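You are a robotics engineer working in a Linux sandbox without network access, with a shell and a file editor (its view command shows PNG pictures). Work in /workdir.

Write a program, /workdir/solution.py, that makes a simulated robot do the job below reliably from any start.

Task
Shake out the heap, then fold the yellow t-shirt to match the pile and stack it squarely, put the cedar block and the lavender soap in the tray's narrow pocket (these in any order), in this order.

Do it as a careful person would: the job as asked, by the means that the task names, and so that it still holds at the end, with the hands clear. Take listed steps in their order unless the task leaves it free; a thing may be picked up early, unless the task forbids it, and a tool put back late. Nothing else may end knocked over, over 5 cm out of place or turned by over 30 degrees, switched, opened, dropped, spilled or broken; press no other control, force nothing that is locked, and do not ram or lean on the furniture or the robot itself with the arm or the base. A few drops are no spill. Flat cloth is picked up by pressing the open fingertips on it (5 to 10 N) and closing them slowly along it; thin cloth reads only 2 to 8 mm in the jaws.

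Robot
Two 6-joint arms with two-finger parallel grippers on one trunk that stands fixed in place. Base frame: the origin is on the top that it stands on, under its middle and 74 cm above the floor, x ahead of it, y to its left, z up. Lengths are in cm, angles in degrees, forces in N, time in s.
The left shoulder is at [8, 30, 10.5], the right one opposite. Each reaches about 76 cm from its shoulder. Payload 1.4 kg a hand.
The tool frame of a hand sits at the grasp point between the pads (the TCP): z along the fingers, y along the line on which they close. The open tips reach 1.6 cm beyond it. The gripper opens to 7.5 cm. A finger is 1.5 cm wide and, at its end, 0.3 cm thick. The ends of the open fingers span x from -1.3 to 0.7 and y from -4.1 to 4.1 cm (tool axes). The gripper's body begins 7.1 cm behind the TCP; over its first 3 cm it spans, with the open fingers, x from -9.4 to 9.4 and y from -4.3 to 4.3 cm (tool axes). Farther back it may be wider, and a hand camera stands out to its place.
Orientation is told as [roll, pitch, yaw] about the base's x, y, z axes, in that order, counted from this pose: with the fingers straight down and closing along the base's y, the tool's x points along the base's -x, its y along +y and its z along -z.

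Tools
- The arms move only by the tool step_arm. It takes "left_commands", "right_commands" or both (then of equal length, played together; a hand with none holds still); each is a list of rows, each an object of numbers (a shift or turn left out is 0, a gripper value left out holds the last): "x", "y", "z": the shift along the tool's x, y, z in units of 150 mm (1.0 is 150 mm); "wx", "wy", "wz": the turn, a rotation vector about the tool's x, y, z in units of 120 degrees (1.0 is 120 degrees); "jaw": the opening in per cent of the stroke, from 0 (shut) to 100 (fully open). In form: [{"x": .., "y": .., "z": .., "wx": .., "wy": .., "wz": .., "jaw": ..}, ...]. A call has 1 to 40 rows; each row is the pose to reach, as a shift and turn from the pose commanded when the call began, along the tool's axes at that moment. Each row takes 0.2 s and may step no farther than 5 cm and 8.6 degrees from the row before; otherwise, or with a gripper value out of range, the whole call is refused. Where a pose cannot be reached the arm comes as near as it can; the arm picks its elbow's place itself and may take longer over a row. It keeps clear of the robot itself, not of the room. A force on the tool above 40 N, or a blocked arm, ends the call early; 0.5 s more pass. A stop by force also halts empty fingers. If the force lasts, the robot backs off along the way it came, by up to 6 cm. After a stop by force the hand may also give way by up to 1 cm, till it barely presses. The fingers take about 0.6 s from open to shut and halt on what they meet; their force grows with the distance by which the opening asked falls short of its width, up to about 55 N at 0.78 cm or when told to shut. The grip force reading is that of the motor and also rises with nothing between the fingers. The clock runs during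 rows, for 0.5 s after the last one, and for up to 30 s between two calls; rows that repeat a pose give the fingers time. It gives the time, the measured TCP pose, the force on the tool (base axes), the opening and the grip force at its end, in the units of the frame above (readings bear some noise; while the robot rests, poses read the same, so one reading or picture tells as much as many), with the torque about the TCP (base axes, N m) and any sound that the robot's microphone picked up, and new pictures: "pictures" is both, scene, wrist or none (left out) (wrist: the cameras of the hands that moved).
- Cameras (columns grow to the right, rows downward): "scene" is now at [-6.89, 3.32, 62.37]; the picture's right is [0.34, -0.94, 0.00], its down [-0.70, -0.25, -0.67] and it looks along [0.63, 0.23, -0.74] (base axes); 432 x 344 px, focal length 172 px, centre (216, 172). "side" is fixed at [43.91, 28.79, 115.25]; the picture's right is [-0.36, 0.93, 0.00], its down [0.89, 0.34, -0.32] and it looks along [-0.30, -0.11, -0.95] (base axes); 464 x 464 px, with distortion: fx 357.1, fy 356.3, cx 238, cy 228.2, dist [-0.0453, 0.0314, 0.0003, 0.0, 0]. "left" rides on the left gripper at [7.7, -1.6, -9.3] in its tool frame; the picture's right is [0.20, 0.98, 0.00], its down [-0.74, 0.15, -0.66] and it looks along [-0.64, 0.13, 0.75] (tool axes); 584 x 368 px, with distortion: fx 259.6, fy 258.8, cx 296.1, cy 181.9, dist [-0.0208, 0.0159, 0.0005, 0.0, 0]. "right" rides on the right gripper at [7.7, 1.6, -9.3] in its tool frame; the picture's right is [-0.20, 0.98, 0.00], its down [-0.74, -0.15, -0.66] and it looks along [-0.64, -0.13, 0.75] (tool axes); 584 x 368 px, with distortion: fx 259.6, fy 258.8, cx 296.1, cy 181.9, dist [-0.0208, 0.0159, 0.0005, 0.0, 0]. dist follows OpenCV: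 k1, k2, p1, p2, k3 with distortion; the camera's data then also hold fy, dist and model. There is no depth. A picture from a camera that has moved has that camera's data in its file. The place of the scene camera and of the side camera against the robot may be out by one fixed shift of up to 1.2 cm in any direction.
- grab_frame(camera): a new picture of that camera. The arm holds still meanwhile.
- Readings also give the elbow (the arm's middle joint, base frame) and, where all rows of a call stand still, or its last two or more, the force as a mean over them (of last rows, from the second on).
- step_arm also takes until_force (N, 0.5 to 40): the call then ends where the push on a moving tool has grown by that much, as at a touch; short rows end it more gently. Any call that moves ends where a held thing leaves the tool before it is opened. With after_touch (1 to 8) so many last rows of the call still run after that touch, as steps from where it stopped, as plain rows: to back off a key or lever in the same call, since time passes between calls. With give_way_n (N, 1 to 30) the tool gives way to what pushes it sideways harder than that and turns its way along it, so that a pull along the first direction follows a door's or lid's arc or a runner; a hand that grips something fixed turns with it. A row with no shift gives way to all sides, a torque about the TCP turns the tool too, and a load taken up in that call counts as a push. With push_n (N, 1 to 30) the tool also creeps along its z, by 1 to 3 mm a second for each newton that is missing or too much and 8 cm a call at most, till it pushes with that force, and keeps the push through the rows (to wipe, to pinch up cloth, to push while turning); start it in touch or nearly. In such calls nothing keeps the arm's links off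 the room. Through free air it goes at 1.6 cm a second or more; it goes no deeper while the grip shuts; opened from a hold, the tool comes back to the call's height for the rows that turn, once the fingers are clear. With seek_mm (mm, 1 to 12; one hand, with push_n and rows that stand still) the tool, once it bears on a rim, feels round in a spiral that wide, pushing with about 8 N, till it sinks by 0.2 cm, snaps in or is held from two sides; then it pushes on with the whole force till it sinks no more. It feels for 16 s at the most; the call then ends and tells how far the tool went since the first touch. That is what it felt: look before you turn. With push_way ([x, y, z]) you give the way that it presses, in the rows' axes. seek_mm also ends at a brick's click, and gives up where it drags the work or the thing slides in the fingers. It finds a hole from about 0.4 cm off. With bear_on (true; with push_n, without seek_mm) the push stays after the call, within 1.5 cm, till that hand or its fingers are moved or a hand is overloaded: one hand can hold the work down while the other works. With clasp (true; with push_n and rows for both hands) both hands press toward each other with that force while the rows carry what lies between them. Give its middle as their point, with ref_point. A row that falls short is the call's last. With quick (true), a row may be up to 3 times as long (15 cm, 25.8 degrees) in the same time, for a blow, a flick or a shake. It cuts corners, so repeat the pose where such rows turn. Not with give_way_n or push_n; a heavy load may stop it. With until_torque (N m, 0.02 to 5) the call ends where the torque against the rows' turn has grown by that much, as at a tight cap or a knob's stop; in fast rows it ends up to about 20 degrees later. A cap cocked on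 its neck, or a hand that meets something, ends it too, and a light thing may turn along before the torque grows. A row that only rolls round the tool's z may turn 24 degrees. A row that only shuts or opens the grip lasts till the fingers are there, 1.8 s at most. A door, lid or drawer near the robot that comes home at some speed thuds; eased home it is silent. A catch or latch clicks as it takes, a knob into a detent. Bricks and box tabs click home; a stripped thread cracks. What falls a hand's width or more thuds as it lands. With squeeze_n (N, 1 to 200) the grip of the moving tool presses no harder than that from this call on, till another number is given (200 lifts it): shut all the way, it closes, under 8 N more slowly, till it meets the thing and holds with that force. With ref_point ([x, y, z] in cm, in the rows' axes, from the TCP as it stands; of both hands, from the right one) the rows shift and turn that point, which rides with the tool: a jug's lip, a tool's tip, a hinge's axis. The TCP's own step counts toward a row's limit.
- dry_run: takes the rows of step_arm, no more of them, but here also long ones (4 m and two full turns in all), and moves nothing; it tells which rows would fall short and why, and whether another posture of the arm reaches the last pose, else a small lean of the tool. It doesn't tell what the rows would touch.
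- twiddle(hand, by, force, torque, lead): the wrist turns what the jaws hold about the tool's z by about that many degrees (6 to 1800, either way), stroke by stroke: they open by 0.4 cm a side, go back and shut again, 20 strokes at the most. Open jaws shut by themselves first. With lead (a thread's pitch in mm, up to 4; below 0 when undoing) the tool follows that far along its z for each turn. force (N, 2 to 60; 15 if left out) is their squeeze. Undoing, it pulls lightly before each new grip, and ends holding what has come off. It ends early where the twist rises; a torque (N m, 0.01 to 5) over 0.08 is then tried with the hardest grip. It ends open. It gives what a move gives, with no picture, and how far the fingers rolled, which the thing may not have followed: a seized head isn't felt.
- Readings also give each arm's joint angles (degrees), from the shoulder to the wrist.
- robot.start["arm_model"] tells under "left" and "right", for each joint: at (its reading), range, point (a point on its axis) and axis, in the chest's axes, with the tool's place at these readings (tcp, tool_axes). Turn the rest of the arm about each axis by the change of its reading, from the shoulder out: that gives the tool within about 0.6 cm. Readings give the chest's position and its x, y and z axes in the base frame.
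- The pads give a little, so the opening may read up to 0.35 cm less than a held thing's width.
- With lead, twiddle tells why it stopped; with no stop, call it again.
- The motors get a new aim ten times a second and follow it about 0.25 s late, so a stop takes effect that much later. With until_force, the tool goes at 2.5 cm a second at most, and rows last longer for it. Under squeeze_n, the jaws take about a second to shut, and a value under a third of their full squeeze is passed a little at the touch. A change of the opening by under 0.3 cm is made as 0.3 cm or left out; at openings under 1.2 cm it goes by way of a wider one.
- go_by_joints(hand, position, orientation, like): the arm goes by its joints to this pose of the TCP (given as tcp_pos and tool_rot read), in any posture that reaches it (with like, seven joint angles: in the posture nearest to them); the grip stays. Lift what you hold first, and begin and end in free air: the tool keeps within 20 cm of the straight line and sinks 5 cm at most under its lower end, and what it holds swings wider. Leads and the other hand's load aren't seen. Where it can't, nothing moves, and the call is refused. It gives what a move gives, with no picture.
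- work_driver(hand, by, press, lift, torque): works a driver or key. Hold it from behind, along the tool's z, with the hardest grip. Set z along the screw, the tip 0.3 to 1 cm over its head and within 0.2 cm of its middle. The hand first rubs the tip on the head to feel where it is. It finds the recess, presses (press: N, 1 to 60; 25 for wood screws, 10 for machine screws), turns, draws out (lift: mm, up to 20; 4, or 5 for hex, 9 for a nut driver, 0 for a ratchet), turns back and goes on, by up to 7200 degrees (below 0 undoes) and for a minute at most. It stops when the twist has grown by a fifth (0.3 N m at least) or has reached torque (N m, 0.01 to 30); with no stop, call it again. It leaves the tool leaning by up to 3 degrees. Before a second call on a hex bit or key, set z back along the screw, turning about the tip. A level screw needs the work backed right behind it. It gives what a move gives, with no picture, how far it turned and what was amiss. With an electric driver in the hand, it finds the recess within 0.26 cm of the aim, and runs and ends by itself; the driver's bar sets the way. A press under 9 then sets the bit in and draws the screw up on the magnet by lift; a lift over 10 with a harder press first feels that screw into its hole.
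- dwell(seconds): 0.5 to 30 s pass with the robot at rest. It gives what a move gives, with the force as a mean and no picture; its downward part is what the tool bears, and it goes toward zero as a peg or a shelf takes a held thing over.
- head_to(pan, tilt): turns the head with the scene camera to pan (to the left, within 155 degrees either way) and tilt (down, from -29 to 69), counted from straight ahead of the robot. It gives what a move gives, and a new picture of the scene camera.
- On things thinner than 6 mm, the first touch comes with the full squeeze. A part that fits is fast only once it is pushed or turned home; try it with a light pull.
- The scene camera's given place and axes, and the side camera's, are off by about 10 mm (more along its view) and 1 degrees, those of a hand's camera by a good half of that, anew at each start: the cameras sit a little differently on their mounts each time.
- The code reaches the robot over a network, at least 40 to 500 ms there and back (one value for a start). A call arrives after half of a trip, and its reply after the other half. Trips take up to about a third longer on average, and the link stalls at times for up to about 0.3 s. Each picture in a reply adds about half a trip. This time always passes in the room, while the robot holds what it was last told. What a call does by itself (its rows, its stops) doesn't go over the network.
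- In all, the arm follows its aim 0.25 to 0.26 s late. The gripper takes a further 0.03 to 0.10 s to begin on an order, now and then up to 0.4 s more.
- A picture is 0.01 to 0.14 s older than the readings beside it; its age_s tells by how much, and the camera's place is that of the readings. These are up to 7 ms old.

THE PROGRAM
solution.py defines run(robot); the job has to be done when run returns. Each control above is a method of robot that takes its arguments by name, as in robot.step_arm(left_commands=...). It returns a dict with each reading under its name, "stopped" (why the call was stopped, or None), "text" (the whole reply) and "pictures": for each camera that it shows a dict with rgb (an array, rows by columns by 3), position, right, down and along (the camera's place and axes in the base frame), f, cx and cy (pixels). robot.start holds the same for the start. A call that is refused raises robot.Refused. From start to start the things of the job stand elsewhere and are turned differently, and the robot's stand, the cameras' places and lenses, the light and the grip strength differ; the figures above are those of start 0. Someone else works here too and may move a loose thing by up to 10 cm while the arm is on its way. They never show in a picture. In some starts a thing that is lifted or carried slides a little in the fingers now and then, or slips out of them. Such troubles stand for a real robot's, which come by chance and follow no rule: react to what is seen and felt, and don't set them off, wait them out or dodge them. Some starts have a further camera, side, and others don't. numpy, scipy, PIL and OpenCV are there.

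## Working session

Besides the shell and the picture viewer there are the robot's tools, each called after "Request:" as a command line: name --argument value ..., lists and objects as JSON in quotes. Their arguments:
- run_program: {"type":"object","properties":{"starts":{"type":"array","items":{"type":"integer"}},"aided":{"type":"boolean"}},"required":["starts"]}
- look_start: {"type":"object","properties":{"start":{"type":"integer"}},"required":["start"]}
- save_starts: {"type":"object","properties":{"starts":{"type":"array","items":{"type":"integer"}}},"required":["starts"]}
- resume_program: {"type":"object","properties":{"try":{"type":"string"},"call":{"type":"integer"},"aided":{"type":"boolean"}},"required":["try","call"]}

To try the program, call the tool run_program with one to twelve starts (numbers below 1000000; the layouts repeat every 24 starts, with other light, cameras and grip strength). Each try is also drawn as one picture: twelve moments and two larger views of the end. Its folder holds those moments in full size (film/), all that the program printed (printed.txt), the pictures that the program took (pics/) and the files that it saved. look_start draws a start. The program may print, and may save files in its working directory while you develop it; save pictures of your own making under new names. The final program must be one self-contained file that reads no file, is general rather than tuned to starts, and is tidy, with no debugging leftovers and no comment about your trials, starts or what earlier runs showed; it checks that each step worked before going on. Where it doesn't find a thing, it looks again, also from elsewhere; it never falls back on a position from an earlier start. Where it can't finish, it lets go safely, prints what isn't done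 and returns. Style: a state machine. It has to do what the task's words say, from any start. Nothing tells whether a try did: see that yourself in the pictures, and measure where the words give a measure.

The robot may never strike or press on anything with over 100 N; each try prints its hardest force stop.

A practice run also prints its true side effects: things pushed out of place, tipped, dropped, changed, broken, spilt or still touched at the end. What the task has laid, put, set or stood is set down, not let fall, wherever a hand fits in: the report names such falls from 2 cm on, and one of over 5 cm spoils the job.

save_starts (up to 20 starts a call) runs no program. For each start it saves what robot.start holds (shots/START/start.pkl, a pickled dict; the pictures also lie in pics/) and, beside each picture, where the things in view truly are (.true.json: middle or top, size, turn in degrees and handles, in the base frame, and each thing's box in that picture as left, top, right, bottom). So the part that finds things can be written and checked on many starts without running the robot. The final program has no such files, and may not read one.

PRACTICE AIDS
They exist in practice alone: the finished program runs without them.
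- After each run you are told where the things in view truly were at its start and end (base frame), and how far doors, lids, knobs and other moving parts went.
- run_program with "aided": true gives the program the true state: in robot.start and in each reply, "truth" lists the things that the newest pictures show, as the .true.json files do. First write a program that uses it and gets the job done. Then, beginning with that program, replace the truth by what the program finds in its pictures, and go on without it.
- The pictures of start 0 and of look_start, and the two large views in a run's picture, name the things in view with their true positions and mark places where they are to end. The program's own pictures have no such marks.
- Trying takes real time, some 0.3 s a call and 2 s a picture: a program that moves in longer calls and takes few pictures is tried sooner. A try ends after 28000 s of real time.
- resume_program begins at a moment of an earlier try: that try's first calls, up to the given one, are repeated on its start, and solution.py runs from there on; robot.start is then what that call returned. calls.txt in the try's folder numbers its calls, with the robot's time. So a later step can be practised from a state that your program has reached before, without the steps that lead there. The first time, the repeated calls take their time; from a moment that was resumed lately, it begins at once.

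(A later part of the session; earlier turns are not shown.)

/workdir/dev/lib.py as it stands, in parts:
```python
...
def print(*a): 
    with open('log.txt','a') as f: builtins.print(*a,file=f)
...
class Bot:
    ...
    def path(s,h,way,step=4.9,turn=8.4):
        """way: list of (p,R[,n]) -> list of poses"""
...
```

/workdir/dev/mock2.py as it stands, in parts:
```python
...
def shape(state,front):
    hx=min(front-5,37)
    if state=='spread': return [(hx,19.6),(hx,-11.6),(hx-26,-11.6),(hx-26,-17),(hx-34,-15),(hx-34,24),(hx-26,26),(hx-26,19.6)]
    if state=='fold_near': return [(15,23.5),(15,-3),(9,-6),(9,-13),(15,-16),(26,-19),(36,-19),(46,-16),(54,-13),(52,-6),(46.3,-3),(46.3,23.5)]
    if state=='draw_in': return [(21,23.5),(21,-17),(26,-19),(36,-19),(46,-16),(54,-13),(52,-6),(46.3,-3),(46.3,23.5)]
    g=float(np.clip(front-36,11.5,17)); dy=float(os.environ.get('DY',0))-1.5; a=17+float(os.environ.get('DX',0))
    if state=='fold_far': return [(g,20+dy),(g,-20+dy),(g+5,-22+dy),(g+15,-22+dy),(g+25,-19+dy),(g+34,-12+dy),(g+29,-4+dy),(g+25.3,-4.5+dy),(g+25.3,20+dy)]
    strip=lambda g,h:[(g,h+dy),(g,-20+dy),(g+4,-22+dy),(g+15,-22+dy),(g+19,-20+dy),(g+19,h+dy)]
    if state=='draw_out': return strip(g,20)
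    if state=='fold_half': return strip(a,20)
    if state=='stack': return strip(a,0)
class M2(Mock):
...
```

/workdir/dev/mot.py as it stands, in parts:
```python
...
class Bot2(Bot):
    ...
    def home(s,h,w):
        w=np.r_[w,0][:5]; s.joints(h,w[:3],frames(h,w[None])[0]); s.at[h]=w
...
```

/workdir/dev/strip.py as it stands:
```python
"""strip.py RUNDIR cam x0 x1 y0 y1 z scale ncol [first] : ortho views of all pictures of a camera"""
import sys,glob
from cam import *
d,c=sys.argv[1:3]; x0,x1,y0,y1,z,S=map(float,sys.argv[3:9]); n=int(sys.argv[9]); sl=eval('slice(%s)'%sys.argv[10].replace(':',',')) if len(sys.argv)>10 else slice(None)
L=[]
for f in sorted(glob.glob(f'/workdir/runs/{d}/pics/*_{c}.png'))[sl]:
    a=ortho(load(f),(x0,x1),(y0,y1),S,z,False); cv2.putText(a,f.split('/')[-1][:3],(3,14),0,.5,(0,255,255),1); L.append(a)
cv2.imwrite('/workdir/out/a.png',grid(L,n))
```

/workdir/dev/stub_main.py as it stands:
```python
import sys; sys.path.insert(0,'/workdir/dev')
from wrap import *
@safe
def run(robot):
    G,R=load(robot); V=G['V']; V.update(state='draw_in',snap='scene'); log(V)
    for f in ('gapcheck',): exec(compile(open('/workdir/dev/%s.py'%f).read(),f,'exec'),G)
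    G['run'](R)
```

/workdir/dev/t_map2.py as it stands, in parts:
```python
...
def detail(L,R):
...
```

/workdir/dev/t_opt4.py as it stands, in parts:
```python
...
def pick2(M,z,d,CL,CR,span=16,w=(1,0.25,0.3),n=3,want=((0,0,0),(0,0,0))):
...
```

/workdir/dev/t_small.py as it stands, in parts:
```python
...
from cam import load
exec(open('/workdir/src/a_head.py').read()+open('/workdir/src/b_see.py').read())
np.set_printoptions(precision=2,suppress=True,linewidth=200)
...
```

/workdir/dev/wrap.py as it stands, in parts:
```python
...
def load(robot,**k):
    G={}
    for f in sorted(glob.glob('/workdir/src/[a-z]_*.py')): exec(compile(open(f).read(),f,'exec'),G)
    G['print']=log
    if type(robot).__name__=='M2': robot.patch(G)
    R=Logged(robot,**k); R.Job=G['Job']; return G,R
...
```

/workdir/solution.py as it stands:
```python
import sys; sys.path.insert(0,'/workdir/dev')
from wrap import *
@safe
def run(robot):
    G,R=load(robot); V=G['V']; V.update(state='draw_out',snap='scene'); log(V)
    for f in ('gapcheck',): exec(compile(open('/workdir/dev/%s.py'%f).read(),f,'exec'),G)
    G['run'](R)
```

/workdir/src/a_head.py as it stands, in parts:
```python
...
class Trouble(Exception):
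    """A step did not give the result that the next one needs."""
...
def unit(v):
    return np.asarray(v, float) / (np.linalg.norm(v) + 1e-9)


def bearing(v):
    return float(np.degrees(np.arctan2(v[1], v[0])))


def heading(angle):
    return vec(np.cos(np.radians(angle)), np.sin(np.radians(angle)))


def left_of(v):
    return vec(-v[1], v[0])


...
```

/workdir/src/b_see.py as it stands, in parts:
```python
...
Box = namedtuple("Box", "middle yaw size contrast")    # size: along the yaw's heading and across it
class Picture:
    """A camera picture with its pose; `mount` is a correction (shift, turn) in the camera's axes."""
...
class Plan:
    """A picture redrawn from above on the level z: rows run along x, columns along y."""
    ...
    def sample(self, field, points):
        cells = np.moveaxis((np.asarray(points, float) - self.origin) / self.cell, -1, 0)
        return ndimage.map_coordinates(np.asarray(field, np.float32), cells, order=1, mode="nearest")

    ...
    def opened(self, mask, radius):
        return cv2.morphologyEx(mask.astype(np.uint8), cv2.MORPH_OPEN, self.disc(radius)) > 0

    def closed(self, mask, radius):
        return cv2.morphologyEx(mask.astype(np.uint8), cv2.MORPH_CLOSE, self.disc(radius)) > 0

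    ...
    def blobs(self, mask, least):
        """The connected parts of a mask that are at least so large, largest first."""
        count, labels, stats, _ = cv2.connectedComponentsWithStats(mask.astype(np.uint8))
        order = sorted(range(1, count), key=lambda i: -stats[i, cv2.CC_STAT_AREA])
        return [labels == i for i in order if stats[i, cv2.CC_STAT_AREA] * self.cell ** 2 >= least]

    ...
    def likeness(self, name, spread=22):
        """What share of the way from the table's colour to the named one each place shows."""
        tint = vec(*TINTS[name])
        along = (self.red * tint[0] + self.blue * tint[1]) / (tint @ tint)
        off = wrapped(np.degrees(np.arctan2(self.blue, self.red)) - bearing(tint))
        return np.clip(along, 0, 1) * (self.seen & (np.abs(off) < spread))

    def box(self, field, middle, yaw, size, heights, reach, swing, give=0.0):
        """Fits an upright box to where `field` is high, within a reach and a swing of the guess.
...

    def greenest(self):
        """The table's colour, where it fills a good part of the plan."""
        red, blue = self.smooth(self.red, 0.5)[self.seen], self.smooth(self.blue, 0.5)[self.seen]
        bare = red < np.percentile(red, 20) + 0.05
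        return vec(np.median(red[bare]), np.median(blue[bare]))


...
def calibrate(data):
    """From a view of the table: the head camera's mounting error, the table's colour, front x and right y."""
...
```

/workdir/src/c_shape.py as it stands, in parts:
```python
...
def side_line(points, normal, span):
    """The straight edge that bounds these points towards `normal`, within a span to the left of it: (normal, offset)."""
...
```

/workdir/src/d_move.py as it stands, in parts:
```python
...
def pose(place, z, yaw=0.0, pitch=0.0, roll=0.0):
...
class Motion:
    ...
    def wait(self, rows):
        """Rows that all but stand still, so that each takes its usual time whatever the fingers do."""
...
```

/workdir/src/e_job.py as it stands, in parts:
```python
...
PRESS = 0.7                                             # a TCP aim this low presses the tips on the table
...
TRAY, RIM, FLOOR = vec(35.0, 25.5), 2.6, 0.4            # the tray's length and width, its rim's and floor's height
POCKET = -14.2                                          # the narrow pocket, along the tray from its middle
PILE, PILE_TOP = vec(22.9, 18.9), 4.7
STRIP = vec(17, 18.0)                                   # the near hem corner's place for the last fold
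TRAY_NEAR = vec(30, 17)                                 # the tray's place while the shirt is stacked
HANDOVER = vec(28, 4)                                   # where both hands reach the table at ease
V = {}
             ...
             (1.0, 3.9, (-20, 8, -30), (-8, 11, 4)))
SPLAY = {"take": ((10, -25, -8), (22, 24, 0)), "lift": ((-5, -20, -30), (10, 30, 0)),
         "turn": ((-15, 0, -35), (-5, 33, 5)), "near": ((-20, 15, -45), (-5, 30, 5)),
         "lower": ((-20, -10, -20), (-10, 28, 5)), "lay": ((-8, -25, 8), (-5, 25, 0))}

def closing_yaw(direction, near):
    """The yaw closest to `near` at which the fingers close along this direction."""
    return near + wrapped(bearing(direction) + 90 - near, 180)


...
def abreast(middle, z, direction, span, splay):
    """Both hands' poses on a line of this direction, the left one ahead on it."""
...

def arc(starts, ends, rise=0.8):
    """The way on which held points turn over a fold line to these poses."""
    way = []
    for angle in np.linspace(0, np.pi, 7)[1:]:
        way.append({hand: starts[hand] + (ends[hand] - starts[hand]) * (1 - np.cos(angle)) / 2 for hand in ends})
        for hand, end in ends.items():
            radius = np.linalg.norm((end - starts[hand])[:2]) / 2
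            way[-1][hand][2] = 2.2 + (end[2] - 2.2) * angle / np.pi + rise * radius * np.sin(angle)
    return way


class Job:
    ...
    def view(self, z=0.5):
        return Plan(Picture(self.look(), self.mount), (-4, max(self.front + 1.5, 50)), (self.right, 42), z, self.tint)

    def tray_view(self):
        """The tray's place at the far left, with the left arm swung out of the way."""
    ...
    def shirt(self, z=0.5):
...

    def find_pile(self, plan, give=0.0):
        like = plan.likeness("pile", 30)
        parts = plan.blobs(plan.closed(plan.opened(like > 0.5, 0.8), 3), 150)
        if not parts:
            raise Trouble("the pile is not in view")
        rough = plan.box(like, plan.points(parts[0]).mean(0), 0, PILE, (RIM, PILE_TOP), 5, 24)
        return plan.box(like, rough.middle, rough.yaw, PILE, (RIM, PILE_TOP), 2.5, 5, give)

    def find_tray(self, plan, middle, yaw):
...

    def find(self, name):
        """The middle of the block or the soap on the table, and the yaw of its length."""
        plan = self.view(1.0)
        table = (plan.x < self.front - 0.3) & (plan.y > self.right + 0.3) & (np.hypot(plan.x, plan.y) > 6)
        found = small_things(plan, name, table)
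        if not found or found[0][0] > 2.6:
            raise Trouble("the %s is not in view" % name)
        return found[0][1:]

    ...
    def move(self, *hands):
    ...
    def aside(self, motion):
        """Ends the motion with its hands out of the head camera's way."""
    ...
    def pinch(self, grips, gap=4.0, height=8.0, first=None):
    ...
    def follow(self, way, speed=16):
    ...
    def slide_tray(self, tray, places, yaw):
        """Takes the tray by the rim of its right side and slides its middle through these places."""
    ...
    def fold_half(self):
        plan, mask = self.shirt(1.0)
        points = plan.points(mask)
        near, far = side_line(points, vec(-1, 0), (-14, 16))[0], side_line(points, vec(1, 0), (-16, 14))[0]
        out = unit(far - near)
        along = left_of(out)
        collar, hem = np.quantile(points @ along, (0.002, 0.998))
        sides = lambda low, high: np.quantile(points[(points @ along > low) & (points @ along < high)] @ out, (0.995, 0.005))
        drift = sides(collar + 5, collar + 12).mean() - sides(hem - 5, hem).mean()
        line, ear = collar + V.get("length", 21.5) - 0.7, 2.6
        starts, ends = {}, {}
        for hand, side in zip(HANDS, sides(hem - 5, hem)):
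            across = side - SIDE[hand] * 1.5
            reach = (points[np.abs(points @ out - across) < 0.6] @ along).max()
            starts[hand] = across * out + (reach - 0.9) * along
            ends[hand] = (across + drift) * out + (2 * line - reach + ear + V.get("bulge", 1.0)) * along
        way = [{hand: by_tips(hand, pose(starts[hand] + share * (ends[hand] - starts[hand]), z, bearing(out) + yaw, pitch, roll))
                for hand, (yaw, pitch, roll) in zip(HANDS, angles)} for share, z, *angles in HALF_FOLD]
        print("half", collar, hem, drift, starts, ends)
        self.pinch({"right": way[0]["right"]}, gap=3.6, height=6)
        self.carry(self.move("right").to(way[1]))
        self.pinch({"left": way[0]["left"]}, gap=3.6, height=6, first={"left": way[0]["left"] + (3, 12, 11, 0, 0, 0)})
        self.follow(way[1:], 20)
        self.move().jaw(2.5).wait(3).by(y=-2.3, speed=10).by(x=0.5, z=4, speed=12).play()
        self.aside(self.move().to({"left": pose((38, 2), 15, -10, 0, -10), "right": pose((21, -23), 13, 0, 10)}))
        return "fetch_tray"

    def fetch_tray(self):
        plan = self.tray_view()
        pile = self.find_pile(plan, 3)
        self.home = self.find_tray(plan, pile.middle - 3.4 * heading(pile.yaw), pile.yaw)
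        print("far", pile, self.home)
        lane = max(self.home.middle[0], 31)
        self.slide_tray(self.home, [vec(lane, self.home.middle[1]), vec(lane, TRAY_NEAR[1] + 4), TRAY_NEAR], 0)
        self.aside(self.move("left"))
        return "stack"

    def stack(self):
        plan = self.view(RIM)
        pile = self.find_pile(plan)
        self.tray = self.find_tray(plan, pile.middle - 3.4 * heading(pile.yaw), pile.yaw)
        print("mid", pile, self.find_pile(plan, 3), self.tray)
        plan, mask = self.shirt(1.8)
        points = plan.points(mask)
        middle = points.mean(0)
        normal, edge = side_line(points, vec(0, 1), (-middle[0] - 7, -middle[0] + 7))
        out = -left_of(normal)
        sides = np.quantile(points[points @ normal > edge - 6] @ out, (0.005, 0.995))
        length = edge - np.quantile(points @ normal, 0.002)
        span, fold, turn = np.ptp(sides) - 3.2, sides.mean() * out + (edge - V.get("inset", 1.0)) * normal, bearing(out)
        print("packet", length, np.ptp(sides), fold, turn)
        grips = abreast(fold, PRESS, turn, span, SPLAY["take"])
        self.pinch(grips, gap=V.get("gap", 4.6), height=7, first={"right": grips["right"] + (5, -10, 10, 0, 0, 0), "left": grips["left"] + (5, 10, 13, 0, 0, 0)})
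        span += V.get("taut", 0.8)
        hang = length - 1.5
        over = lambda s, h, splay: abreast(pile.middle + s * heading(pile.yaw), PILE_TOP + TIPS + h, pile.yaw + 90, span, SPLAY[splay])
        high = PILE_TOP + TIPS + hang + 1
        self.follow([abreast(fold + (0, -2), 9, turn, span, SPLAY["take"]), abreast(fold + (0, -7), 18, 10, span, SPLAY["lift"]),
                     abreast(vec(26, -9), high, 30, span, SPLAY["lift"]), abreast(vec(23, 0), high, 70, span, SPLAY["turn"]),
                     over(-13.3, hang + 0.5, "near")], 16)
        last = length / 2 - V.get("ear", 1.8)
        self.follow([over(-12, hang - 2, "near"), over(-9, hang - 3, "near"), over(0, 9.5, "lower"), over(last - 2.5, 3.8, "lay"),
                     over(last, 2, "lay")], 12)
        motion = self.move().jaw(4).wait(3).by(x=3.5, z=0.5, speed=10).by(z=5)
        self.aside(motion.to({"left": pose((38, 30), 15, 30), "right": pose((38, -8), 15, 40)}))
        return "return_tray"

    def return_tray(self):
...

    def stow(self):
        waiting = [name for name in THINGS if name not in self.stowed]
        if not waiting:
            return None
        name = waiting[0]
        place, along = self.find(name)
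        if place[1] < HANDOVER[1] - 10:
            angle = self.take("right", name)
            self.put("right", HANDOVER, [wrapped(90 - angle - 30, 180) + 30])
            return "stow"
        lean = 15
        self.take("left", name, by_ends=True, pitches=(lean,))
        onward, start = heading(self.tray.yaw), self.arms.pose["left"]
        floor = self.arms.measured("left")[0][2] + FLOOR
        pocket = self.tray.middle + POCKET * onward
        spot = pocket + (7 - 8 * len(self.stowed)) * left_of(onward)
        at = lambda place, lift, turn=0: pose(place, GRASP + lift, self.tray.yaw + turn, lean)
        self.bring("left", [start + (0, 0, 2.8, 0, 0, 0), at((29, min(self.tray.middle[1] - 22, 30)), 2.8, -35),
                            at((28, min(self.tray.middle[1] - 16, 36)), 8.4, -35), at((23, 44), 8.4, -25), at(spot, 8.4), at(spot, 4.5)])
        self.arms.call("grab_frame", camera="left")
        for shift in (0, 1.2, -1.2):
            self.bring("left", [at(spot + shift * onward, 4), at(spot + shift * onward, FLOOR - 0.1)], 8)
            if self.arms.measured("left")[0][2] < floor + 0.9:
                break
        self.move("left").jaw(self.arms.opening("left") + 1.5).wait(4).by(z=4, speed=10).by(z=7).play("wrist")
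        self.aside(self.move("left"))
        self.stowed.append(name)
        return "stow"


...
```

View /workdir/out/a.png

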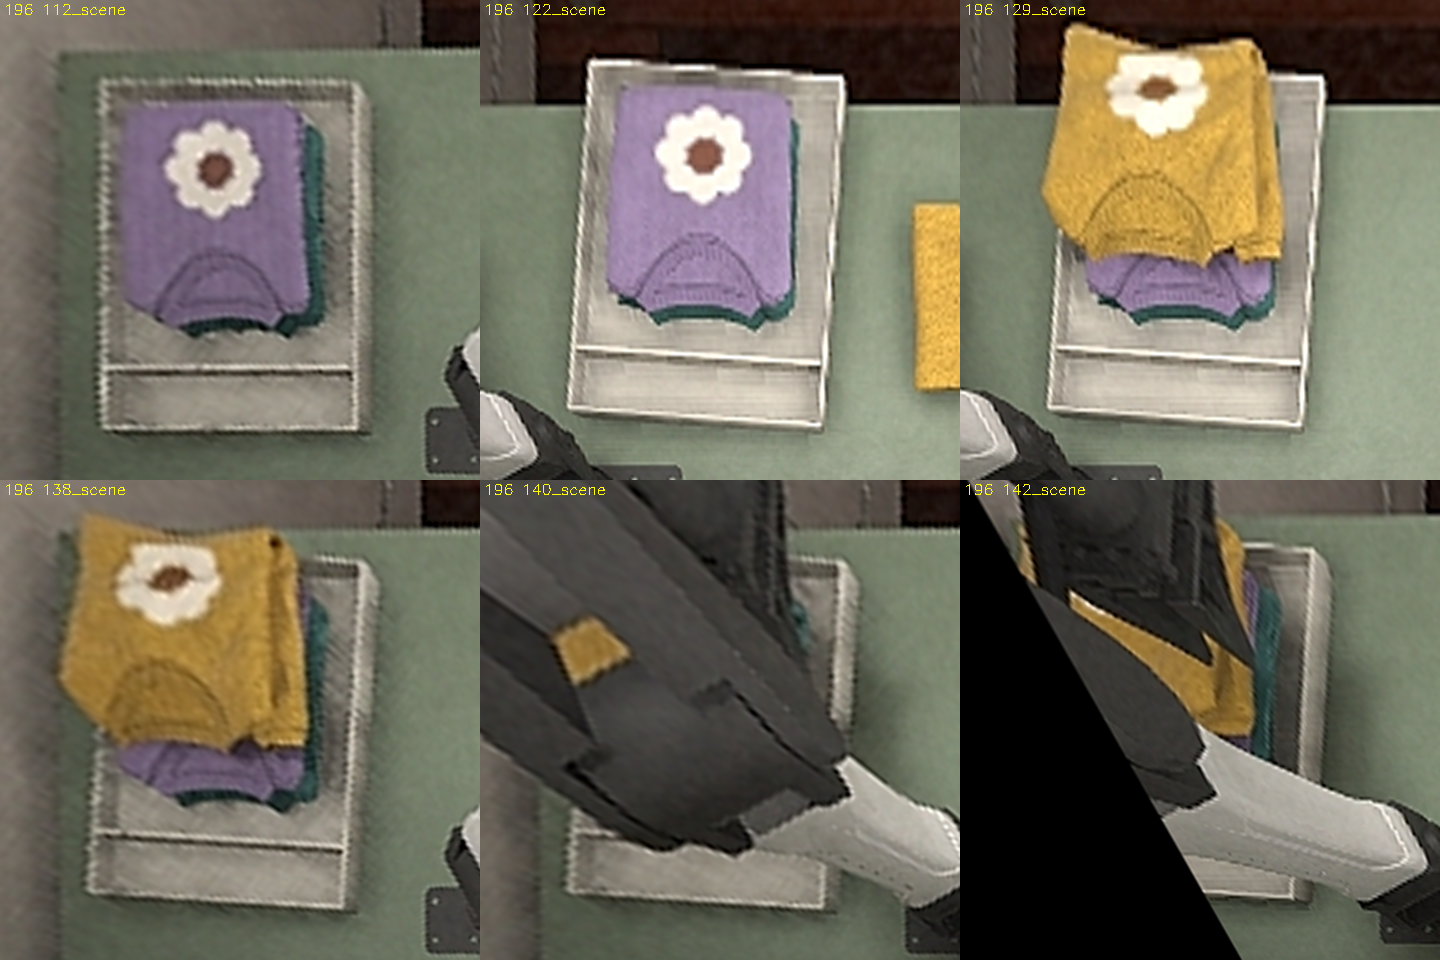

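```bash
cd /workdir && cp src/e_job.py dev/e_job_024.py && python3 - <<'EOF'
import re
p='/workdir/src/b_see.py'; s=open(p).read()
new='''    def frame(self, lines, middle, yaw, reach, swing):
        """Fits a frame of thin bright lines, within a reach and a swing of the guess: (middle, yaw, contrast).

        `lines` gives the offsets of those that cross the yaw's heading, and of those that run along it.
        """
        steps, fits = np.arange(-reach, reach, 0.1), []
        for turn in yaw + np.arange(-swing, swing + 0.1, 0.5):
            place, contrast = middle, 0
            for axis, offsets in enumerate(lines):
                normal = heading(turn + 90 * axis)
                run = np.linspace(-0.8, 0.8, 30)[:, None] * max(lines[1 - axis]) * left_of(normal)
                at = place + np.add.outer(steps, offsets)[..., None, None] * normal + run
                sides = [self.sample(self.light, at) - self.sample(self.light, at + d * normal) for d in (-0.7, 0.7)]
                ridges = np.clip(np.minimum(*sides) + sum(sides) / 4, -0.05, 0.3).mean((1, 2))
                place, contrast = place + steps[ridges.argmax()] * normal, contrast + ridges.max() / 2
            fits.append(Box(place, turn, None, contrast))
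        return max(fits, key=lambda fit: fit.contrast)

    def greenest(self):'''
s=s.replace("    def greenest(self):",new); open(p,'w').write(s)
EOF
cat > dev/t_tray.py <<'EOF'
import glob,sys,time,numpy as np,cam
G={}
for f in sorted(glob.glob('/workdir/src/[a-z]_*.py')): exec(compile(open(f).read(),f,'exec'),G)
globals().update(G)
d='/workdir/runs/024_start196/pics/'
mount,tint,front,right=calibrate(cam.load(d+'097_scene.png')); print(front,right)
LINES=((-17.2,-11.2,17.2),(-12.45,12.45))
for n,g in(('112',(24,58)),('122',(31,17)),('129',(31,17)),('138',(24,58)),('140',(24,58))):
    plan=Plan(Picture(cam.load(d+n+'_scene.png'),mount),(-4,56),(g[1]-24,g[1]+24),2.6,tint)
    for off in((0,0),(3,-3),(-3,3)):
        t=time.time(); b=plan.frame(LINES,vec(*g)+off,0,5,12); print(n,b.middle.round(2),b.yaw,round(b.contrast,3),round(time.time()-t,2))
    if n in('112','122'):
        like=plan.likeness('pile',30)
        for hs in((2.6,4.7),(3.4,4.2)):
          q=plan.box(like,b.middle+(3.4,0),b.yaw,PILE,hs,3,6,3); print('   pile',q.middle.round(2),q.yaw,q.size,(q.middle+q.size[0]/2*heading(q.yaw)).round(2))
EOF
cd dev && python3 t_tray.py; grep -i -E "tray|folded" ../runs/024_start196/printed.txt | head
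```

```text
46.772744969683366 -41.89292657367669
112 [24.2 57.7] -0.5 0.238 0.27
112 [24.22 57.72] -0.5 0.235 0.28
112 [24.17 57.77] -0.5 0.233 0.27
   pile [28.   58.48] 1.5 [20.8 16.3] [38.4  58.76]
   pile [28.05 58.44] 1.5 [21.5 17.2] [38.8  58.72]
122 [30.86 16.51] -4.5 0.263 0.27
122 [30.79 16.56] -4.5 0.259 0.27
122 [30.84 16.57] -4.5 0.254 0.27
   pile [34.64 16.65] -3.0 [20.1 16.7] [44.68 16.12]
   pile [34.49 16.76] -0.5 [20.6 17.3] [44.79 16.67]
129 [30.87 16.61] -4.0 0.204 0.28
129 [30.89 16.55] -4.5 0.209 0.28
129 [30.87 16.59] -4.0 0.198 0.28
138 [25.1  58.01] -4.5 0.162 0.27
138 [25.01 58.05] -4.0 0.17 0.27
138 [25.1  58.01] -4.0 0.154 0.27
140 [25.   57.93] -4.0 0.071 0.27
140 [25.   57.95] -4.0 0.074 0.27
140 [25.09 57.91] -4.0 0.071 0.26
```

```bash
cd /workdir && python3 - <<'EOF'
p='/workdir/src/e_job.py'; s=open(p).read()
def sub(a,b,new):
    global s
    i=s.index(a); j=s.index(b,i); s=s[:i]+new+s[j:]
s=s.replace('''POCKET = -14.2 ''','''TRAY_LINES = (-17.2, -11.2, 17.2), (-12.45, 12.45)      # its rims and the divider, from its middle
POCKET = -14.2 ''')
s=s.replace("TRAY_NEAR = vec(30, 17)  ","PACKET = vec(26, 12)                                    # the middle of the last fold before the shirt is lifted\nTRAY_NEAR = vec(31, 28)  ")
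sub('SPLAY = {"take"','\n\ndef closing_yaw','''SPLAY = {"fold end": ((10, -25, -8), (22, 24, 0)), "drawn": ((0, -22, 0), (10, 28, 5)),
         "open end": ((14, -20, 0), (8, 32, 0)), "rise": ((3, -20, -20), (3, 26, 10)),
         "hang": ((0, -15, -30), (0, 25, 15)), "turn": ((0, -10, -30), (0, 40, -5)),
         "far": ((0, -15, -30), (0, 48, -45)), "lower": ((0, -15, -15), (0, 40, -15)), "lay": ((0, -22, 0), (0, 30, 0))}
''')
s=s.replace('''def arc(starts''','''def end_places(points, out, way, inset):
    """Where the left and the right hand find a folded shirt's left (1) or right (-1) end, so far in from its sides."""
    across, along = points @ out, way * points @ left_of(out)
    sides = np.quantile(across[np.abs(along - along.max() + 5) < 3], (0.995, 0.005)) - vec(inset, -inset)
    return [side * out + way * along[np.abs(across - side) < 0.6].max() * left_of(out) for side in sides]


def arc(starts''')
s=s.replace("(self.right, 42), z","(self.right, 48), z")
sub('    def find_pile','    def find(self','''    def find_tray(self, plan, guess=None):
        if guess is None:
            like = plan.likeness("pile", 30)
            parts = plan.blobs(plan.closed(plan.opened(like > 0.5, 0.8), 3), 150)
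            if not parts:
                raise Trouble("the pile is not in view")
            guess = plan.points(parts[0]).mean(0) - (4.5, 1)
        tray = plan.frame(TRAY_LINES, guess, 0, 5, 14)
        if tray.contrast < 0.06:
            raise Trouble("the tray is not in view")
        return tray

    def find_pile(self, plan, tray):
        """The pile's place from its sides and its folded end; the collar's end is not straight."""
        pile = plan.box(plan.likeness("pile", 30), tray.middle + 4.2 * heading(tray.yaw), tray.yaw, PILE - (2, 1), (3.4, 3.9), 2.5, 4, 1.5)
        return pile._replace(middle=pile.middle + (pile.size[0] / 2 - 11.1) * heading(pile.yaw))

    def packet(self):
        """The points of the shirt once it is folded in half, and the direction across it."""
        plan, mask = self.shirt(1.5)
        points = plan.points(mask)
        x, y = points.mean(0)
        fold = side_line(points, vec(0, 1), -x + vec(-7, 7))[0]
        far, near = (side_line(points, vec(way, 0), way * y + vec(-7, 7))[0] for way in (1, -1))
        return points, unit(far - near - left_of(fold))

''')
s=s.replace('''        self.aside(self.move().to({"left": pose((38, 2), 15, -10, 0, -10), "right": pose((21, -23), 13, 0, 10)}))
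        return "fetch_tray"''','''        self.aside(self.move().to({"left": pose((38, 2), 15, -10, 0, -10), "right": pose((21, -23), 13, 0, 10)}))
        return "draw_over"

    def pinch_packet(self, middle, turn, span, splay, gap):
        grips = abreast(middle, PRESS, turn, span, SPLAY[splay])
        self.pinch(grips, gap, 7, {"left": grips["left"] + (5, 10, 13, 0, 0, 0), "right": grips["right"] + (5, -10, 10, 0, 0, 0)})

    def part_hands(self, motion):
        self.aside(motion.to({"left": motion.pose["left"] + (6, 8, 8, 0, 10, 0), "right": motion.pose["right"] + (4, -12, 6, 0, -10, 0)}))

    def draw_over(self):
        points, out = self.packet()
        far, near = end_places(points, out, 1, 1.6)
        span, bite = np.linalg.norm(far - near), V.get("bite", 0.8)
        print("over", far, near, bearing(out))
        self.pinch_packet((far + near) / 2 - bite * left_of(out), bearing(out), span, "fold end", V.get("gap1", 3.6))
        self.follow([abreast(PACKET + (0, -9), 3, 0, span, SPLAY["fold end"]), abreast(PACKET - (0, bite), 2.8, 0, span, SPLAY["drawn"])], 14)
        self.part_hands(self.move().jaw(2.6).wait(3).by(z=5, speed=12))
        return "fetch_tray"''')
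sub('    def fetch_tray','    def stow','''    def fetch_tray(self):
        self.home = self.find_tray(self.tray_view())
        print("far", self.home)
        lane = max(self.home.middle[0], TRAY_NEAR[0])
        self.slide_tray(self.home, [vec(lane, self.home.middle[1]), vec(lane, TRAY_NEAR[1] + 4), TRAY_NEAR], 0)
        self.aside(self.move("left"))
        return "stack"

    def stack(self):
        plan = self.view(RIM)
        self.tray = self.find_tray(plan, TRAY_NEAR)
        pile = self.pile = self.find_pile(plan, self.tray)
        print("mid", pile, self.tray)
        points, out = self.packet()
        far, near = end_places(points, out, -1, V.get("in2", 2.0))
        along, turn, span = left_of(out), bearing(out), np.linalg.norm(far - near)
        held = (far + near) / 2 + V.get("inset", 1.0) * along
        hang = (points @ along).max() - held @ along
        print("packet", np.ptp(points @ along), np.ptp(points @ out), far, near, turn, hang)
        self.pinch_packet(held, turn, span, "open end", V.get("gap", 4.4))
        span += V.get("taut", 0.8)
        high, end = PILE_TOP + TIPS + hang, PILE[0] / 2 - hang + V.get("ear", 1.0)
        over = lambda s, z, splay: abreast(pile.middle + s * heading(pile.yaw), z, pile.yaw + 90, span, SPLAY[splay])
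        self.follow([abreast(held + 1.5 * along, 9, turn, span, SPLAY["rise"]), abreast(held + 6 * along, 17, 5, span, SPLAY["hang"]),
                     abreast(vec(28, 3), high, 25, span, SPLAY["hang"]), abreast(vec(36, 16), high + 1, 60, span, SPLAY["turn"]),
                     over(11.5, high + 0.5, "far")], 16)
        self.follow([over(10, high - 3, "far"), over(6.5, high - 4.5, "lower"), over(-1, high - 10.5, "lower"),
                     over(end + 2.5, 10, "lay"), over(end, 8.3, "lay")], 12)
        motion = self.move().jaw(3.6).wait(3).by(x=-V.get("push", 3.0), z=0.5, speed=10).by(z=6)
        self.aside(motion.to({"left": pose((27, 42), 17, 60), "right": pose((28, 0), 16, 50, 10)}))
        return V.get("after", "return_tray")

    def return_tray(self):
        tray = self.find_tray(self.view(RIM), self.tray.middle)
        lane = max(self.home.middle[0], TRAY_NEAR[0])
        self.slide_tray(tray, [vec(lane, tray.middle[1] + 4), vec(lane, self.home.middle[1]), self.home.middle], self.home.yaw)
        self.tray = self.find_tray(self.tray_view(), self.home.middle)
        print("back", tray, self.tray)
        self.aside(self.move("left"))
        return "stow"

''')
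s=s.replace('V.get("length", 21.5)','V.get("length", 23.2)')
s=s.replace("spot = pocket + (7 - 8 * len(self.stowed))","spot = pocket + (4 - 8 * len(self.stowed))")
open(p,'w').write(s)
p='/workdir/dev/mock2.py'; s=open(p).read()
s=s.replace("    if state=='stack': return strip(a,0)","    if state=='draw_over': return strip(a,-1)\n    if state=='stack': return [(x,y+14) for x,y in strip(a-.5,-1)]")
open(p,'w').write(s)
EOF
sed -i "s/V.update(state='[a-z_]*',snap='scene')/V.update(state='fold_half',snap='scene',after=None)/" dev/stub_main.py && cp dev/stub_main.py solution.py && python3 dev/mock2.py 4 && cut -c1-220 /tmp/mock_start4/log.txt | grep -v shirt; sed -n 76,82p runs/024_start196/calls.txt
```

```text
mock time 71.9
{'state': 'fold_half', 'snap': 'scene', 'after': None}
[1] step survey t=1.5 real=0 | l [24.0,42.0,15.0] [0,0,0] F[1,-1,0] o7.5 g50 | r [24.0,-42.0,15.0] [0,0,0] F[0,0,-1] o7.5 g50
[2] go_b survey t=3.0 real=0 | l [24.0,42.0,15.0] [0,0,0] F[1,-1,0] o7.5 g0
[3] go_b survey t=4.5 real=0 | r [24.0,-42.0,15.0] [0,0,0] F[0,0,-1] o7.5 g0
[4] head survey/look t=5.7 real=0
half -23.41075971032064 18.33938168228845 -0.19045496119646188 {'left': array([34.4904756 , 17.61761618]), 'right': array([18.23642064, 17.61134632])} {'left': array([ 34.51186846, -16.30823012]), 'right': array([ 18.259
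[5] step fold_half/pinch t=10.0 real=0 | r [17.5,17.4,0.7] [0,-28,15] F[0,0,-1] o0.5 g50
[6] step fold_half/carry t=11.3 real=0 | r [17.7,16.9,3.0] [20,-28,12] F[0,0,-1] o0.5 g50
[7] step fold_half/pinch t=15.0 real=1 | l [35.0,17.7,0.7] [0,20,8] F[1,-1,0] o0.5 g50
[8] step fold_half/follow/carry t=18.9 real=1 | l [34.6,-15.5,3.9] [-30,-8,-20] F[1,-1,0] o0.5 g50 | r [17.9,-16.6,3.9] [4,-11,-8] F[0,0,-1] o0.5 g50
[10] step fold_half t=21.0 real=1 | l [35.1,-17.8,7.9] [-31,-10,-19] F[1,-1,0] o2.5 g50 | r [18.4,-18.9,7.9] [4,-11,-8] F[0,0,-1] o2.5 g50
[11] step fold_half/aside t=24.1 real=1 | l [24.0,42.0,15.0] [0,0,0] F[1,-1,0] o2.5 g50 | r [24.0,-42.0,15.0] [0,0,0] F[0,0,-1] o2.5 g50
over [33.61389871 -2.48217658] [18.05111876 -2.48050324] 0.5120864058013358
[13] step draw_over/pinch_packet/pinch t=28.2 real=1 | l [34.2,-2.9,0.7] [-8,25,10] F[1,-1,0] o0.5 g50 | r [17.5,-3.6,0.7] [0,-24,22] F[0,0,-1] o0.5 g50
   gap 2.3 row 5 own 1.4 row 3 of 7
[14] step draw_over/follow/carry t=30.3 real=1 | l [34.4,11.2,2.8] [0,22,0] F[1,-1,0] o0.5 g50 | r [17.5,10.9,2.8] [5,-28,10] F[0,0,-1] o0.5 g50
   gap 2.2 row 3 own 3.8 row 0 of 15
[16] step draw_over/part_hands/aside t=34.0 real=1 | l [24.0,42.0,15.0] [0,0,0] F[1,-1,0] o2.6 g50 | r [24.0,-42.0,15.0] [0,0,0] F[0,0,-1] o2.6 g50
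[18] step fetch_tray/tray_view t=36.3 real=1 | l [27.0,-10.0,16.0] [-8,-12,-29] F[1,-1,0] o2.6 g50
[19] head fetch_tray/tray_view/look t=37.5 real=1
far Box(middle=array([24.1, 58.1]), yaw=2.0, size=array([35. , 25.5]), contrast=1)
[21] step fetch_tray/slide_tray t=40.8 real=1 | l [26.1,45.0,2.4] [0,0,2] F[1,-1,0] o4.2 g50
[22] step fetch_tray/slide_tray t=42.7 real=1 | l [26.0,45.7,2.4] [0,0,2] F[1,-1,0] o0.5 g50
[23] step fetch_tray/slide_tray t=47.0 real=1 | l [32.5,15.5,2.4] [0,0,0] F[1,-1,0] o0.5 g50
[24] step fetch_tray/slide_tray t=48.5 real=1 | l [32.5,15.5,2.4] [0,0,0] F[1,-1,0] o0.5 g50
[25] step fetch_tray/slide_tray t=50.6 real=1 | l [32.5,15.5,13.4] [0,0,0] F[1,-1,0] o3.0 g50
[26] step fetch_tray/aside t=52.1 real=1 | l [24.0,42.0,15.0] [0,0,0] F[1,-1,0] o3.0 g50
[28] head stack/look t=53.3 real=1
mid Box(middle=array([34.4, 28. ]), yaw=2.0, size=array([22.9, 18.9]), contrast=1) Box(middle=array([31., 28.]), yaw=2.0, size=array([35. , 25.5]), contrast=1)
packet 21.05725483893753 19.081912775475406 [33.0420857  -8.48058397] [18.28387977 -8.73959515] 0.5120864058013153 19.136485222952988
[30] step stack/pinch_packet/pinch t=57.8 real=1 | l [33.5,-7.3,0.7] [-3,19,13] F[1,-1,0] o0.5 g50 | r [17.4,-7.8,0.7] [0,-32,8] F[0,0,-1] o0.5 g50
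[31] step stack/follow/carry t=63.3 real=1 | l [44.8,36.5,25.9] [-30,15,92] F[1,-1,0] o0.5 g50 | r [45.0,19.7,25.9] [-48,-50,95] F[0,0,-1] o0.5 g50
[33] step stack/follow/carry t=67.4 real=1 | l [27.4,36.1,8.3] [0,22,92] F[1,-1,0] o0.5 g50 | r [28.0,19.2,8.3] [0,-30,92] F[0,0,-1] o0.5 g50
[35] step stack/aside t=71.9 real=1 | l [24.0,42.0,15.0] [0,0,0] F[1,-1,0] o3.5999999999999996 g50 | r [24.0,-42.0,15.0] [0,0,0] F[0,0,-1] o3.5999999999999996 g50
76 169.2 s step_arm
77 171.0 s step_arm
78 174.4 s step_arm
79 174.8 s grab_frame
80 184.1 s step_arm
81 185.5 s step_arm
82 190.0 s step_arm
```

```bash
cd /workdir/dev; cat > /tmp/t1.py <<'EOF'
import sys; sys.path.insert(0,'/workdir/dev')
from t_opt4 import *
print(detail([34.4,11.2,2.8,0,-22,0],[17.5,10.9,2.8,10,28,5]))
Y=range(-30,31,10); PL=range(-40,21,5); PR=range(0,41,5); R=range(-30,31,10)
for M in((26,3),(26,11),(26.5,11)): pick2(M,2.8,0,[Y,PL,R],[Y,PR,R],span=16.6,n=3)
EOF
python3 /tmp/t1.py
```

```text
upper-wrist 2.3, elbow-wrist 4.9, cam-rail 5.4 | own 11.9 3.7 | jm 4 45 point [-22.   0.] [26. 10.]
(26, 3) 2.8 0
  0.06 [  0. -25. -20.] [ 0. 15.  0.] cam-rail 4.0, elbow-wrist 5.2, cam-m 5.8 | own 14.6 3.2 | jm 13 36 point [-23. -20.] [15.  0.]
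  0.06 [  0. -25. -20.] [ 0. 10. 10.] cam-rail 4.0, cam-wrist 4.9, cam-m 5.5 | own 14.6 3.8 | jm 13 47 point [-23. -20.] [10. 10.]
  0.06 [  0. -25. -10.] [ 0. 10. 20.] cam-rail 4.2, cam-wrist 4.9, cam-m 5.8 | own 13.3 3.6 | jm 3 52 point [-25. -10.] [ 9. 20.]
(26, 11) 2.8 0
  0.05 [  0. -15.   0.] [ 0. 30. 10.] upper-wrist 3.4, cam-rail 4.1, elbow-wrist 5.9 | own 13.9 4.5 | jm 12 46 point [-15.   0.] [29. 10.]
  0.05 [  0. -25. -10.] [ 0. 20. 10.] upper-wrist 3.2, elbow-wrist 4.5, cam-rail 4.9 | own 12.0 5.6 | jm 7 44 point [-25. -10.] [20. 10.]
  0.05 [  0. -20. -10.] [ 0. 25. 10.] upper-wrist 3.8, cam-rail 4.6, elbow-wrist 5.8 | own 13.4 5.0 | jm 13 46 point [-20. -10.] [25. 10.]
(26.5, 11) 2.8 0
  0.05 [  0. -15.   0.] [ 0. 30. 10.] upper-wrist 3.2, cam-rail 4.1, elbow-wrist 5.5 | own 13.8 4.7 | jm 11 46 point [-15.   0.] [29. 10.]
  0.05 [  0. -20. -10.] [ 0. 25. 10.] upper-wrist 3.6, cam-rail 4.6, elbow-wrist 5.4 | own 13.2 5.3 | jm 12 46 point [-20. -10.] [25. 10.]
  0.06 [  0. -15. -10.] [ 0. 30. 10.] upper-wrist 4.3, cam-rail 4.4, elbow-wrist 6.7 | own 14.3 4.7 | jm 18 46 point [-15. -10.] [29. 10.]
```

```bash
cd /workdir && sed -i 's/"drawn": ((0, -22, 0), (10, 28, 5))/"drawn": ((0, -18, -10), (3, 28, 10))/; s/V.get("ear", 1.0)/V.get("ear", 1.5)/' src/e_job.py && python3 dev/mock2.py 4 && grep gap /tmp/mock_start4/log.txt
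```

```text
mock time 71.9
```

Request:
resume_program --try "024_start196" --call 79 --aided true

```text
start 196: the program ran to its end; ended at 264 s after 36 calls; force stops 0; side effects: drawer tray was pushed out of place; picture: runs/025_start196/film.png
truly, at the start (base frame, cm): yellow t-shirt middle [24.5, 0.6, 3.2], its own corners (two of the hem, then the upper outer ends) [[31.5, 4.3, 0.1], [25.3, 0.6, 0.1], [15.9, 7.5, 0.1], [32.7, -4.1, 0.1]], the middle of its top edge [16.0, -0.8, 0.5], 21% lying open; cedar block middle [32.2, -18.3, 1.0], turned 82.0 degrees; tray's narrow pocket top [9.9, 58.2, 0.4], turned 90.0 degrees; lavender soap middle [24.0, -23.9, 1.0], turned 102.0 degrees; folded t-shirt middle [27.5, 58.3, 3.6], turned 90.0 degrees; folded t-shirt middle [26.7, 58.2, 1.5], turned 89.0 degrees; drawer tray middle [24.1, 58.1, 1.3], turned 90.0 degrees
truly, at the end (base frame, cm): yellow t-shirt middle [36.9, 19.8, 4.7], its own corners (two of the hem, then the upper outer ends) [[30.3, 22.5, 6.9], [27.8, 33.8, 7.3], [33.4, 13.0, 3.4], [40.3, 12.4, 2.0]], the middle of its top edge [39.0, 5.7, 0.5], 36% lying open; cedar block middle [36.2, -34.8, 1.0], turned 93.0 degrees; tray's narrow pocket top [17.7, 28.8, 0.4], turned 86.0 degrees; lavender soap middle [26.2, -35.0, 1.0], turned 109.0 degrees; folded t-shirt middle [35.2, 27.6, 3.6], turned 86.0 degrees; drawer tray middle [31.9, 27.7, 1.3], turned 86.0 degrees; folded t-shirt middle [34.5, 27.9, 1.5], turned 85.0 degrees
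```

```bash
cd /workdir/dev && cut -c1-230 ../runs/025_start196/log.txt; python3 strip.py 025_start196 side 8 55 -30 44 3 6.6 3 1:13
```

```text
{'state': 'fold_half', 'snap': 'scene', 'after': None}
[1] step survey t=176.9 real=2 | l [23.8,41.9,15.6] [0,0,0] F[0,0,0] o3.01 g0 | r [23.5,-41.7,15.5] [0,0,0] F[2,0,2] o3.0 g0
[2] go_b survey t=177.9 real=3 | l [24.0,42.0,15.3] [0,0,0] F[1,0,0] o3.01 g0
[3] go_b survey t=178.8 real=4 | r [23.9,-41.9,15.2] [0,0,0] F[-1,0,1] o3.0 g0
[4] head survey/look t=180.1 real=6
half -24.912663046411836 17.615976785693473 -0.4072790462023512 {'left': array([33.73895333, 17.71231793]), 'right': array([18.44356547, 16.95728605])} {'left': array([ 33.9516345 , -18.68485537]), 'right': array([ 18.63940485, -1
[5] step fold_half/pinch t=186.3 real=32 | r [18.0,17.0,2.8] [1,-30,16] F[-1,0,7] o0.42 g55
[6] step fold_half/carry t=187.7 real=43 | r [18.1,16.4,3.3] [20,-29,12] F[0,5,2] o0.41 g55
[7] step fold_half/pinch t=196.3 real=101 | l [34.3,17.6,2.2] [-1,20,9] F[2,0,7] o0.76 g8
[8] step fold_half/follow/carry t=200.4 real=137 | l [33.7,-17.5,4.6] [-30,-7,-18] F[-2,4,0] o0.48 g55 | r [18.7,-18.3,4.3] [5,-12,-7] F[1,0,1] o0.41 g55
   shirt [[[23.2,-19.3,3.4],[32.2,-17.1,2.8],[21.6,-14.2,1.3],[28.3,-15.2,0.6]],'neck',[26.3,-22.3,0.2],'open',0.25,'top',4.6]
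[10] step fold_half t=203.5 real=162 | l [34.6,-20.0,6.6] [-32,-11,-18] F[6,-7,1] o2.48 g0 | r [18.8,-20.9,7.5] [4,-11,-7] F[0,2,-2] o2.51 g0
[11] step fold_half/aside t=206.7 real=170 | l [24.5,42.1,15.1] [0,-1,0] F[3,0,2] o2.48 g0 | r [23.9,-42.0,14.9] [0,0,0] F[-2,2,-2] o2.51 g0
   shirt [[[23.1,-22.2,1.8],[30.4,-24.2,0.2],[21.6,-14.1,1.4],[28.3,-15.2,0.7]],'neck',[26.4,-22.4,0.2],'open',0.26,'top',4.2]
over [33.94747794 -2.88537314] [18.44080074 -2.88524616] -1.0894893490660786
[13] step draw_over/pinch_packet/pinch t=211.6 real=198 | l [34.3,-3.7,2.9] [-10,26,8] F[-2,3,5] o0.62 g55 | r [18.6,-3.4,2.6] [0,-26,20] F[-1,-3,14] o0.59 g54
[14] step draw_over/follow/carry t=213.8 real=222 | l [33.9,10.8,3.1] [-11,20,0] F[3,-2,0] o0.59 g55 | r [17.9,10.4,3.4] [10,-29,4] F[0,-4,3] o0.57 g55
   shirt [[[22.3,-6.8,1.7],[30.6,-8.6,0.7],[21.0,1.0,1.6],[27.7,-0.5,0.7]],'neck',[25.9,-7.8,0.2],'open',0.25,'top',4.1]
[16] step draw_over/part_hands/aside t=218.3 real=250 | l [24.4,42.0,15.2] [0,0,0] F[2,0,1] o2.59 g0 | r [24.1,-41.8,15.0] [0,-1,0] F[1,0,-1] o2.58 g0
   shirt [[[22.5,-7.0,1.6],[30.6,-8.7,0.6],[21.0,0.8,1.5],[27.7,-0.6,0.7]],'neck',[25.9,-7.9,0.2],'open',0.26,'top',3.9]
[18] step fetch_tray/tray_view t=221.2 real=255 | l [26.9,-9.9,16.2] [-8,-12,-29] F[-3,4,-4] o2.59 g0
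[19] head fetch_tray/tray_view/look t=223.1 real=258
   shirt [[[22.5,-7.0,1.6],[30.6,-8.7,0.6],[21.0,0.8,1.5],[27.7,-0.6,0.7]],'neck',[25.9,-7.9,0.2],'open',0.26,'top',3.9]
far Box(middle=array([24.20031956, 57.77410261]), yaw=np.float64(-0.5), size=None, contrast=np.float32(0.23398124))
[21] step fetch_tray/slide_tray t=227.3 real=264 | l [25.7,44.8,2.8] [1,0,0] F[0,0,0] o4.19 g0
[22] step fetch_tray/slide_tray t=229.3 real=267 | l [25.7,44.9,2.7] [0,-1,1] F[1,0,2] o0.48 g55
[23] step fetch_tray/slide_tray t=233.7 real=274 | l [31.0,16.9,2.9] [1,3,-2] F[-3,5,1] o0.48 g55
[24] step fetch_tray/slide_tray t=235.5 real=277 | l [32.4,15.2,2.8] [-1,1,-1] F[4,-2,5] o0.48 g54
[25] step fetch_tray/slide_tray t=237.9 real=280 | l [32.2,15.4,12.8] [0,1,0] F[-3,2,-3] o2.97 g0
[26] step fetch_tray/aside t=239.5 real=283 | l [24.2,42.0,14.8] [0,0,0] F[0,0,-1] o2.97 g0
   shirt [[[22.5,-7.0,1.6],[30.6,-8.7,0.6],[21.0,0.8,1.5],[27.7,-0.6,0.7]],'neck',[25.9,-7.9,0.2],'open',0.26,'top',3.9]
[28] head stack/view/look t=241.9 real=287
   shirt [[[22.5,-7.0,1.6],[30.6,-8.7,0.6],[21.0,0.8,1.5],[27.7,-0.6,0.7]],'neck',[25.9,-7.9,0.2],'open',0.26,'top',3.9]
mid Box(middle=array([35.30706099, 27.91861477]), yaw=np.float64(-0.8333333333333339), size=array([21.4, 17.5]), contrast=np.float32(0.4785416)) Box(middle=array([31.75830432, 27.43877406]), yaw=np.float64(-4.5), size=None, contra
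packet 21.05357528725041 18.772866881663862 [32.48128077 -8.14799356] [17.73030696 -7.64359923] -0.2515299977272385 19.281083695893816
[30] step stack/pinch_packet/pinch t=248.1 real=321 | l [32.6,-6.6,3.0] [-4,20,13] F[-1,2,6] o0.34 g55 | r [17.8,-4.7,2.6] [7,-35,4] F[-2,0,10] o0.27 g55
[31] step stack/follow/carry t=253.7 real=368 | l [45.7,35.4,26.0] [-30,15,88] F[-1,-2,-1] o0.29 g55 | r [44.8,19.2,26.4] [-48,-52,92] F[-2,-4,-2] o0.25 g55
   shirt [[[50.2,22.9,22.5],[47.6,35.1,25.0],[33.3,13.3,3.6],[40.1,12.3,2.1]],'neck',[38.4,5.6,0.6],'open',0.28,'top',26.3]
[33] step stack/follow/carry t=258.4 real=410 | l [29.6,36.2,8.4] [-1,23,89] F[3,1,1] o0.29 g55 | r [29.5,19.6,8.1] [-1,-31,90] F[3,6,2] o0.25 g55
   shirt [[[31.0,22.9,6.6],[30.4,35.5,6.9],[33.4,13.1,3.5],[40.3,12.4,2.1]],'neck',[39.0,5.7,0.5],'open',0.33,'top',11.4]
[35] step stack/aside t=263.8 real=441 | l [24.1,42.0,15.0] [0,0,0] F[2,2,1] o3.6 g0 | r [24.0,-42.2,15.0] [-1,0,0] F[0,0,0] o3.65 g0
   shirt [[[30.3,22.5,6.9],[27.8,33.8,7.3],[33.4,13.0,3.4],[40.3,12.4,2.0]],'neck',[39.0,5.7,0.5],'open',0.36,'top',11.2]
```

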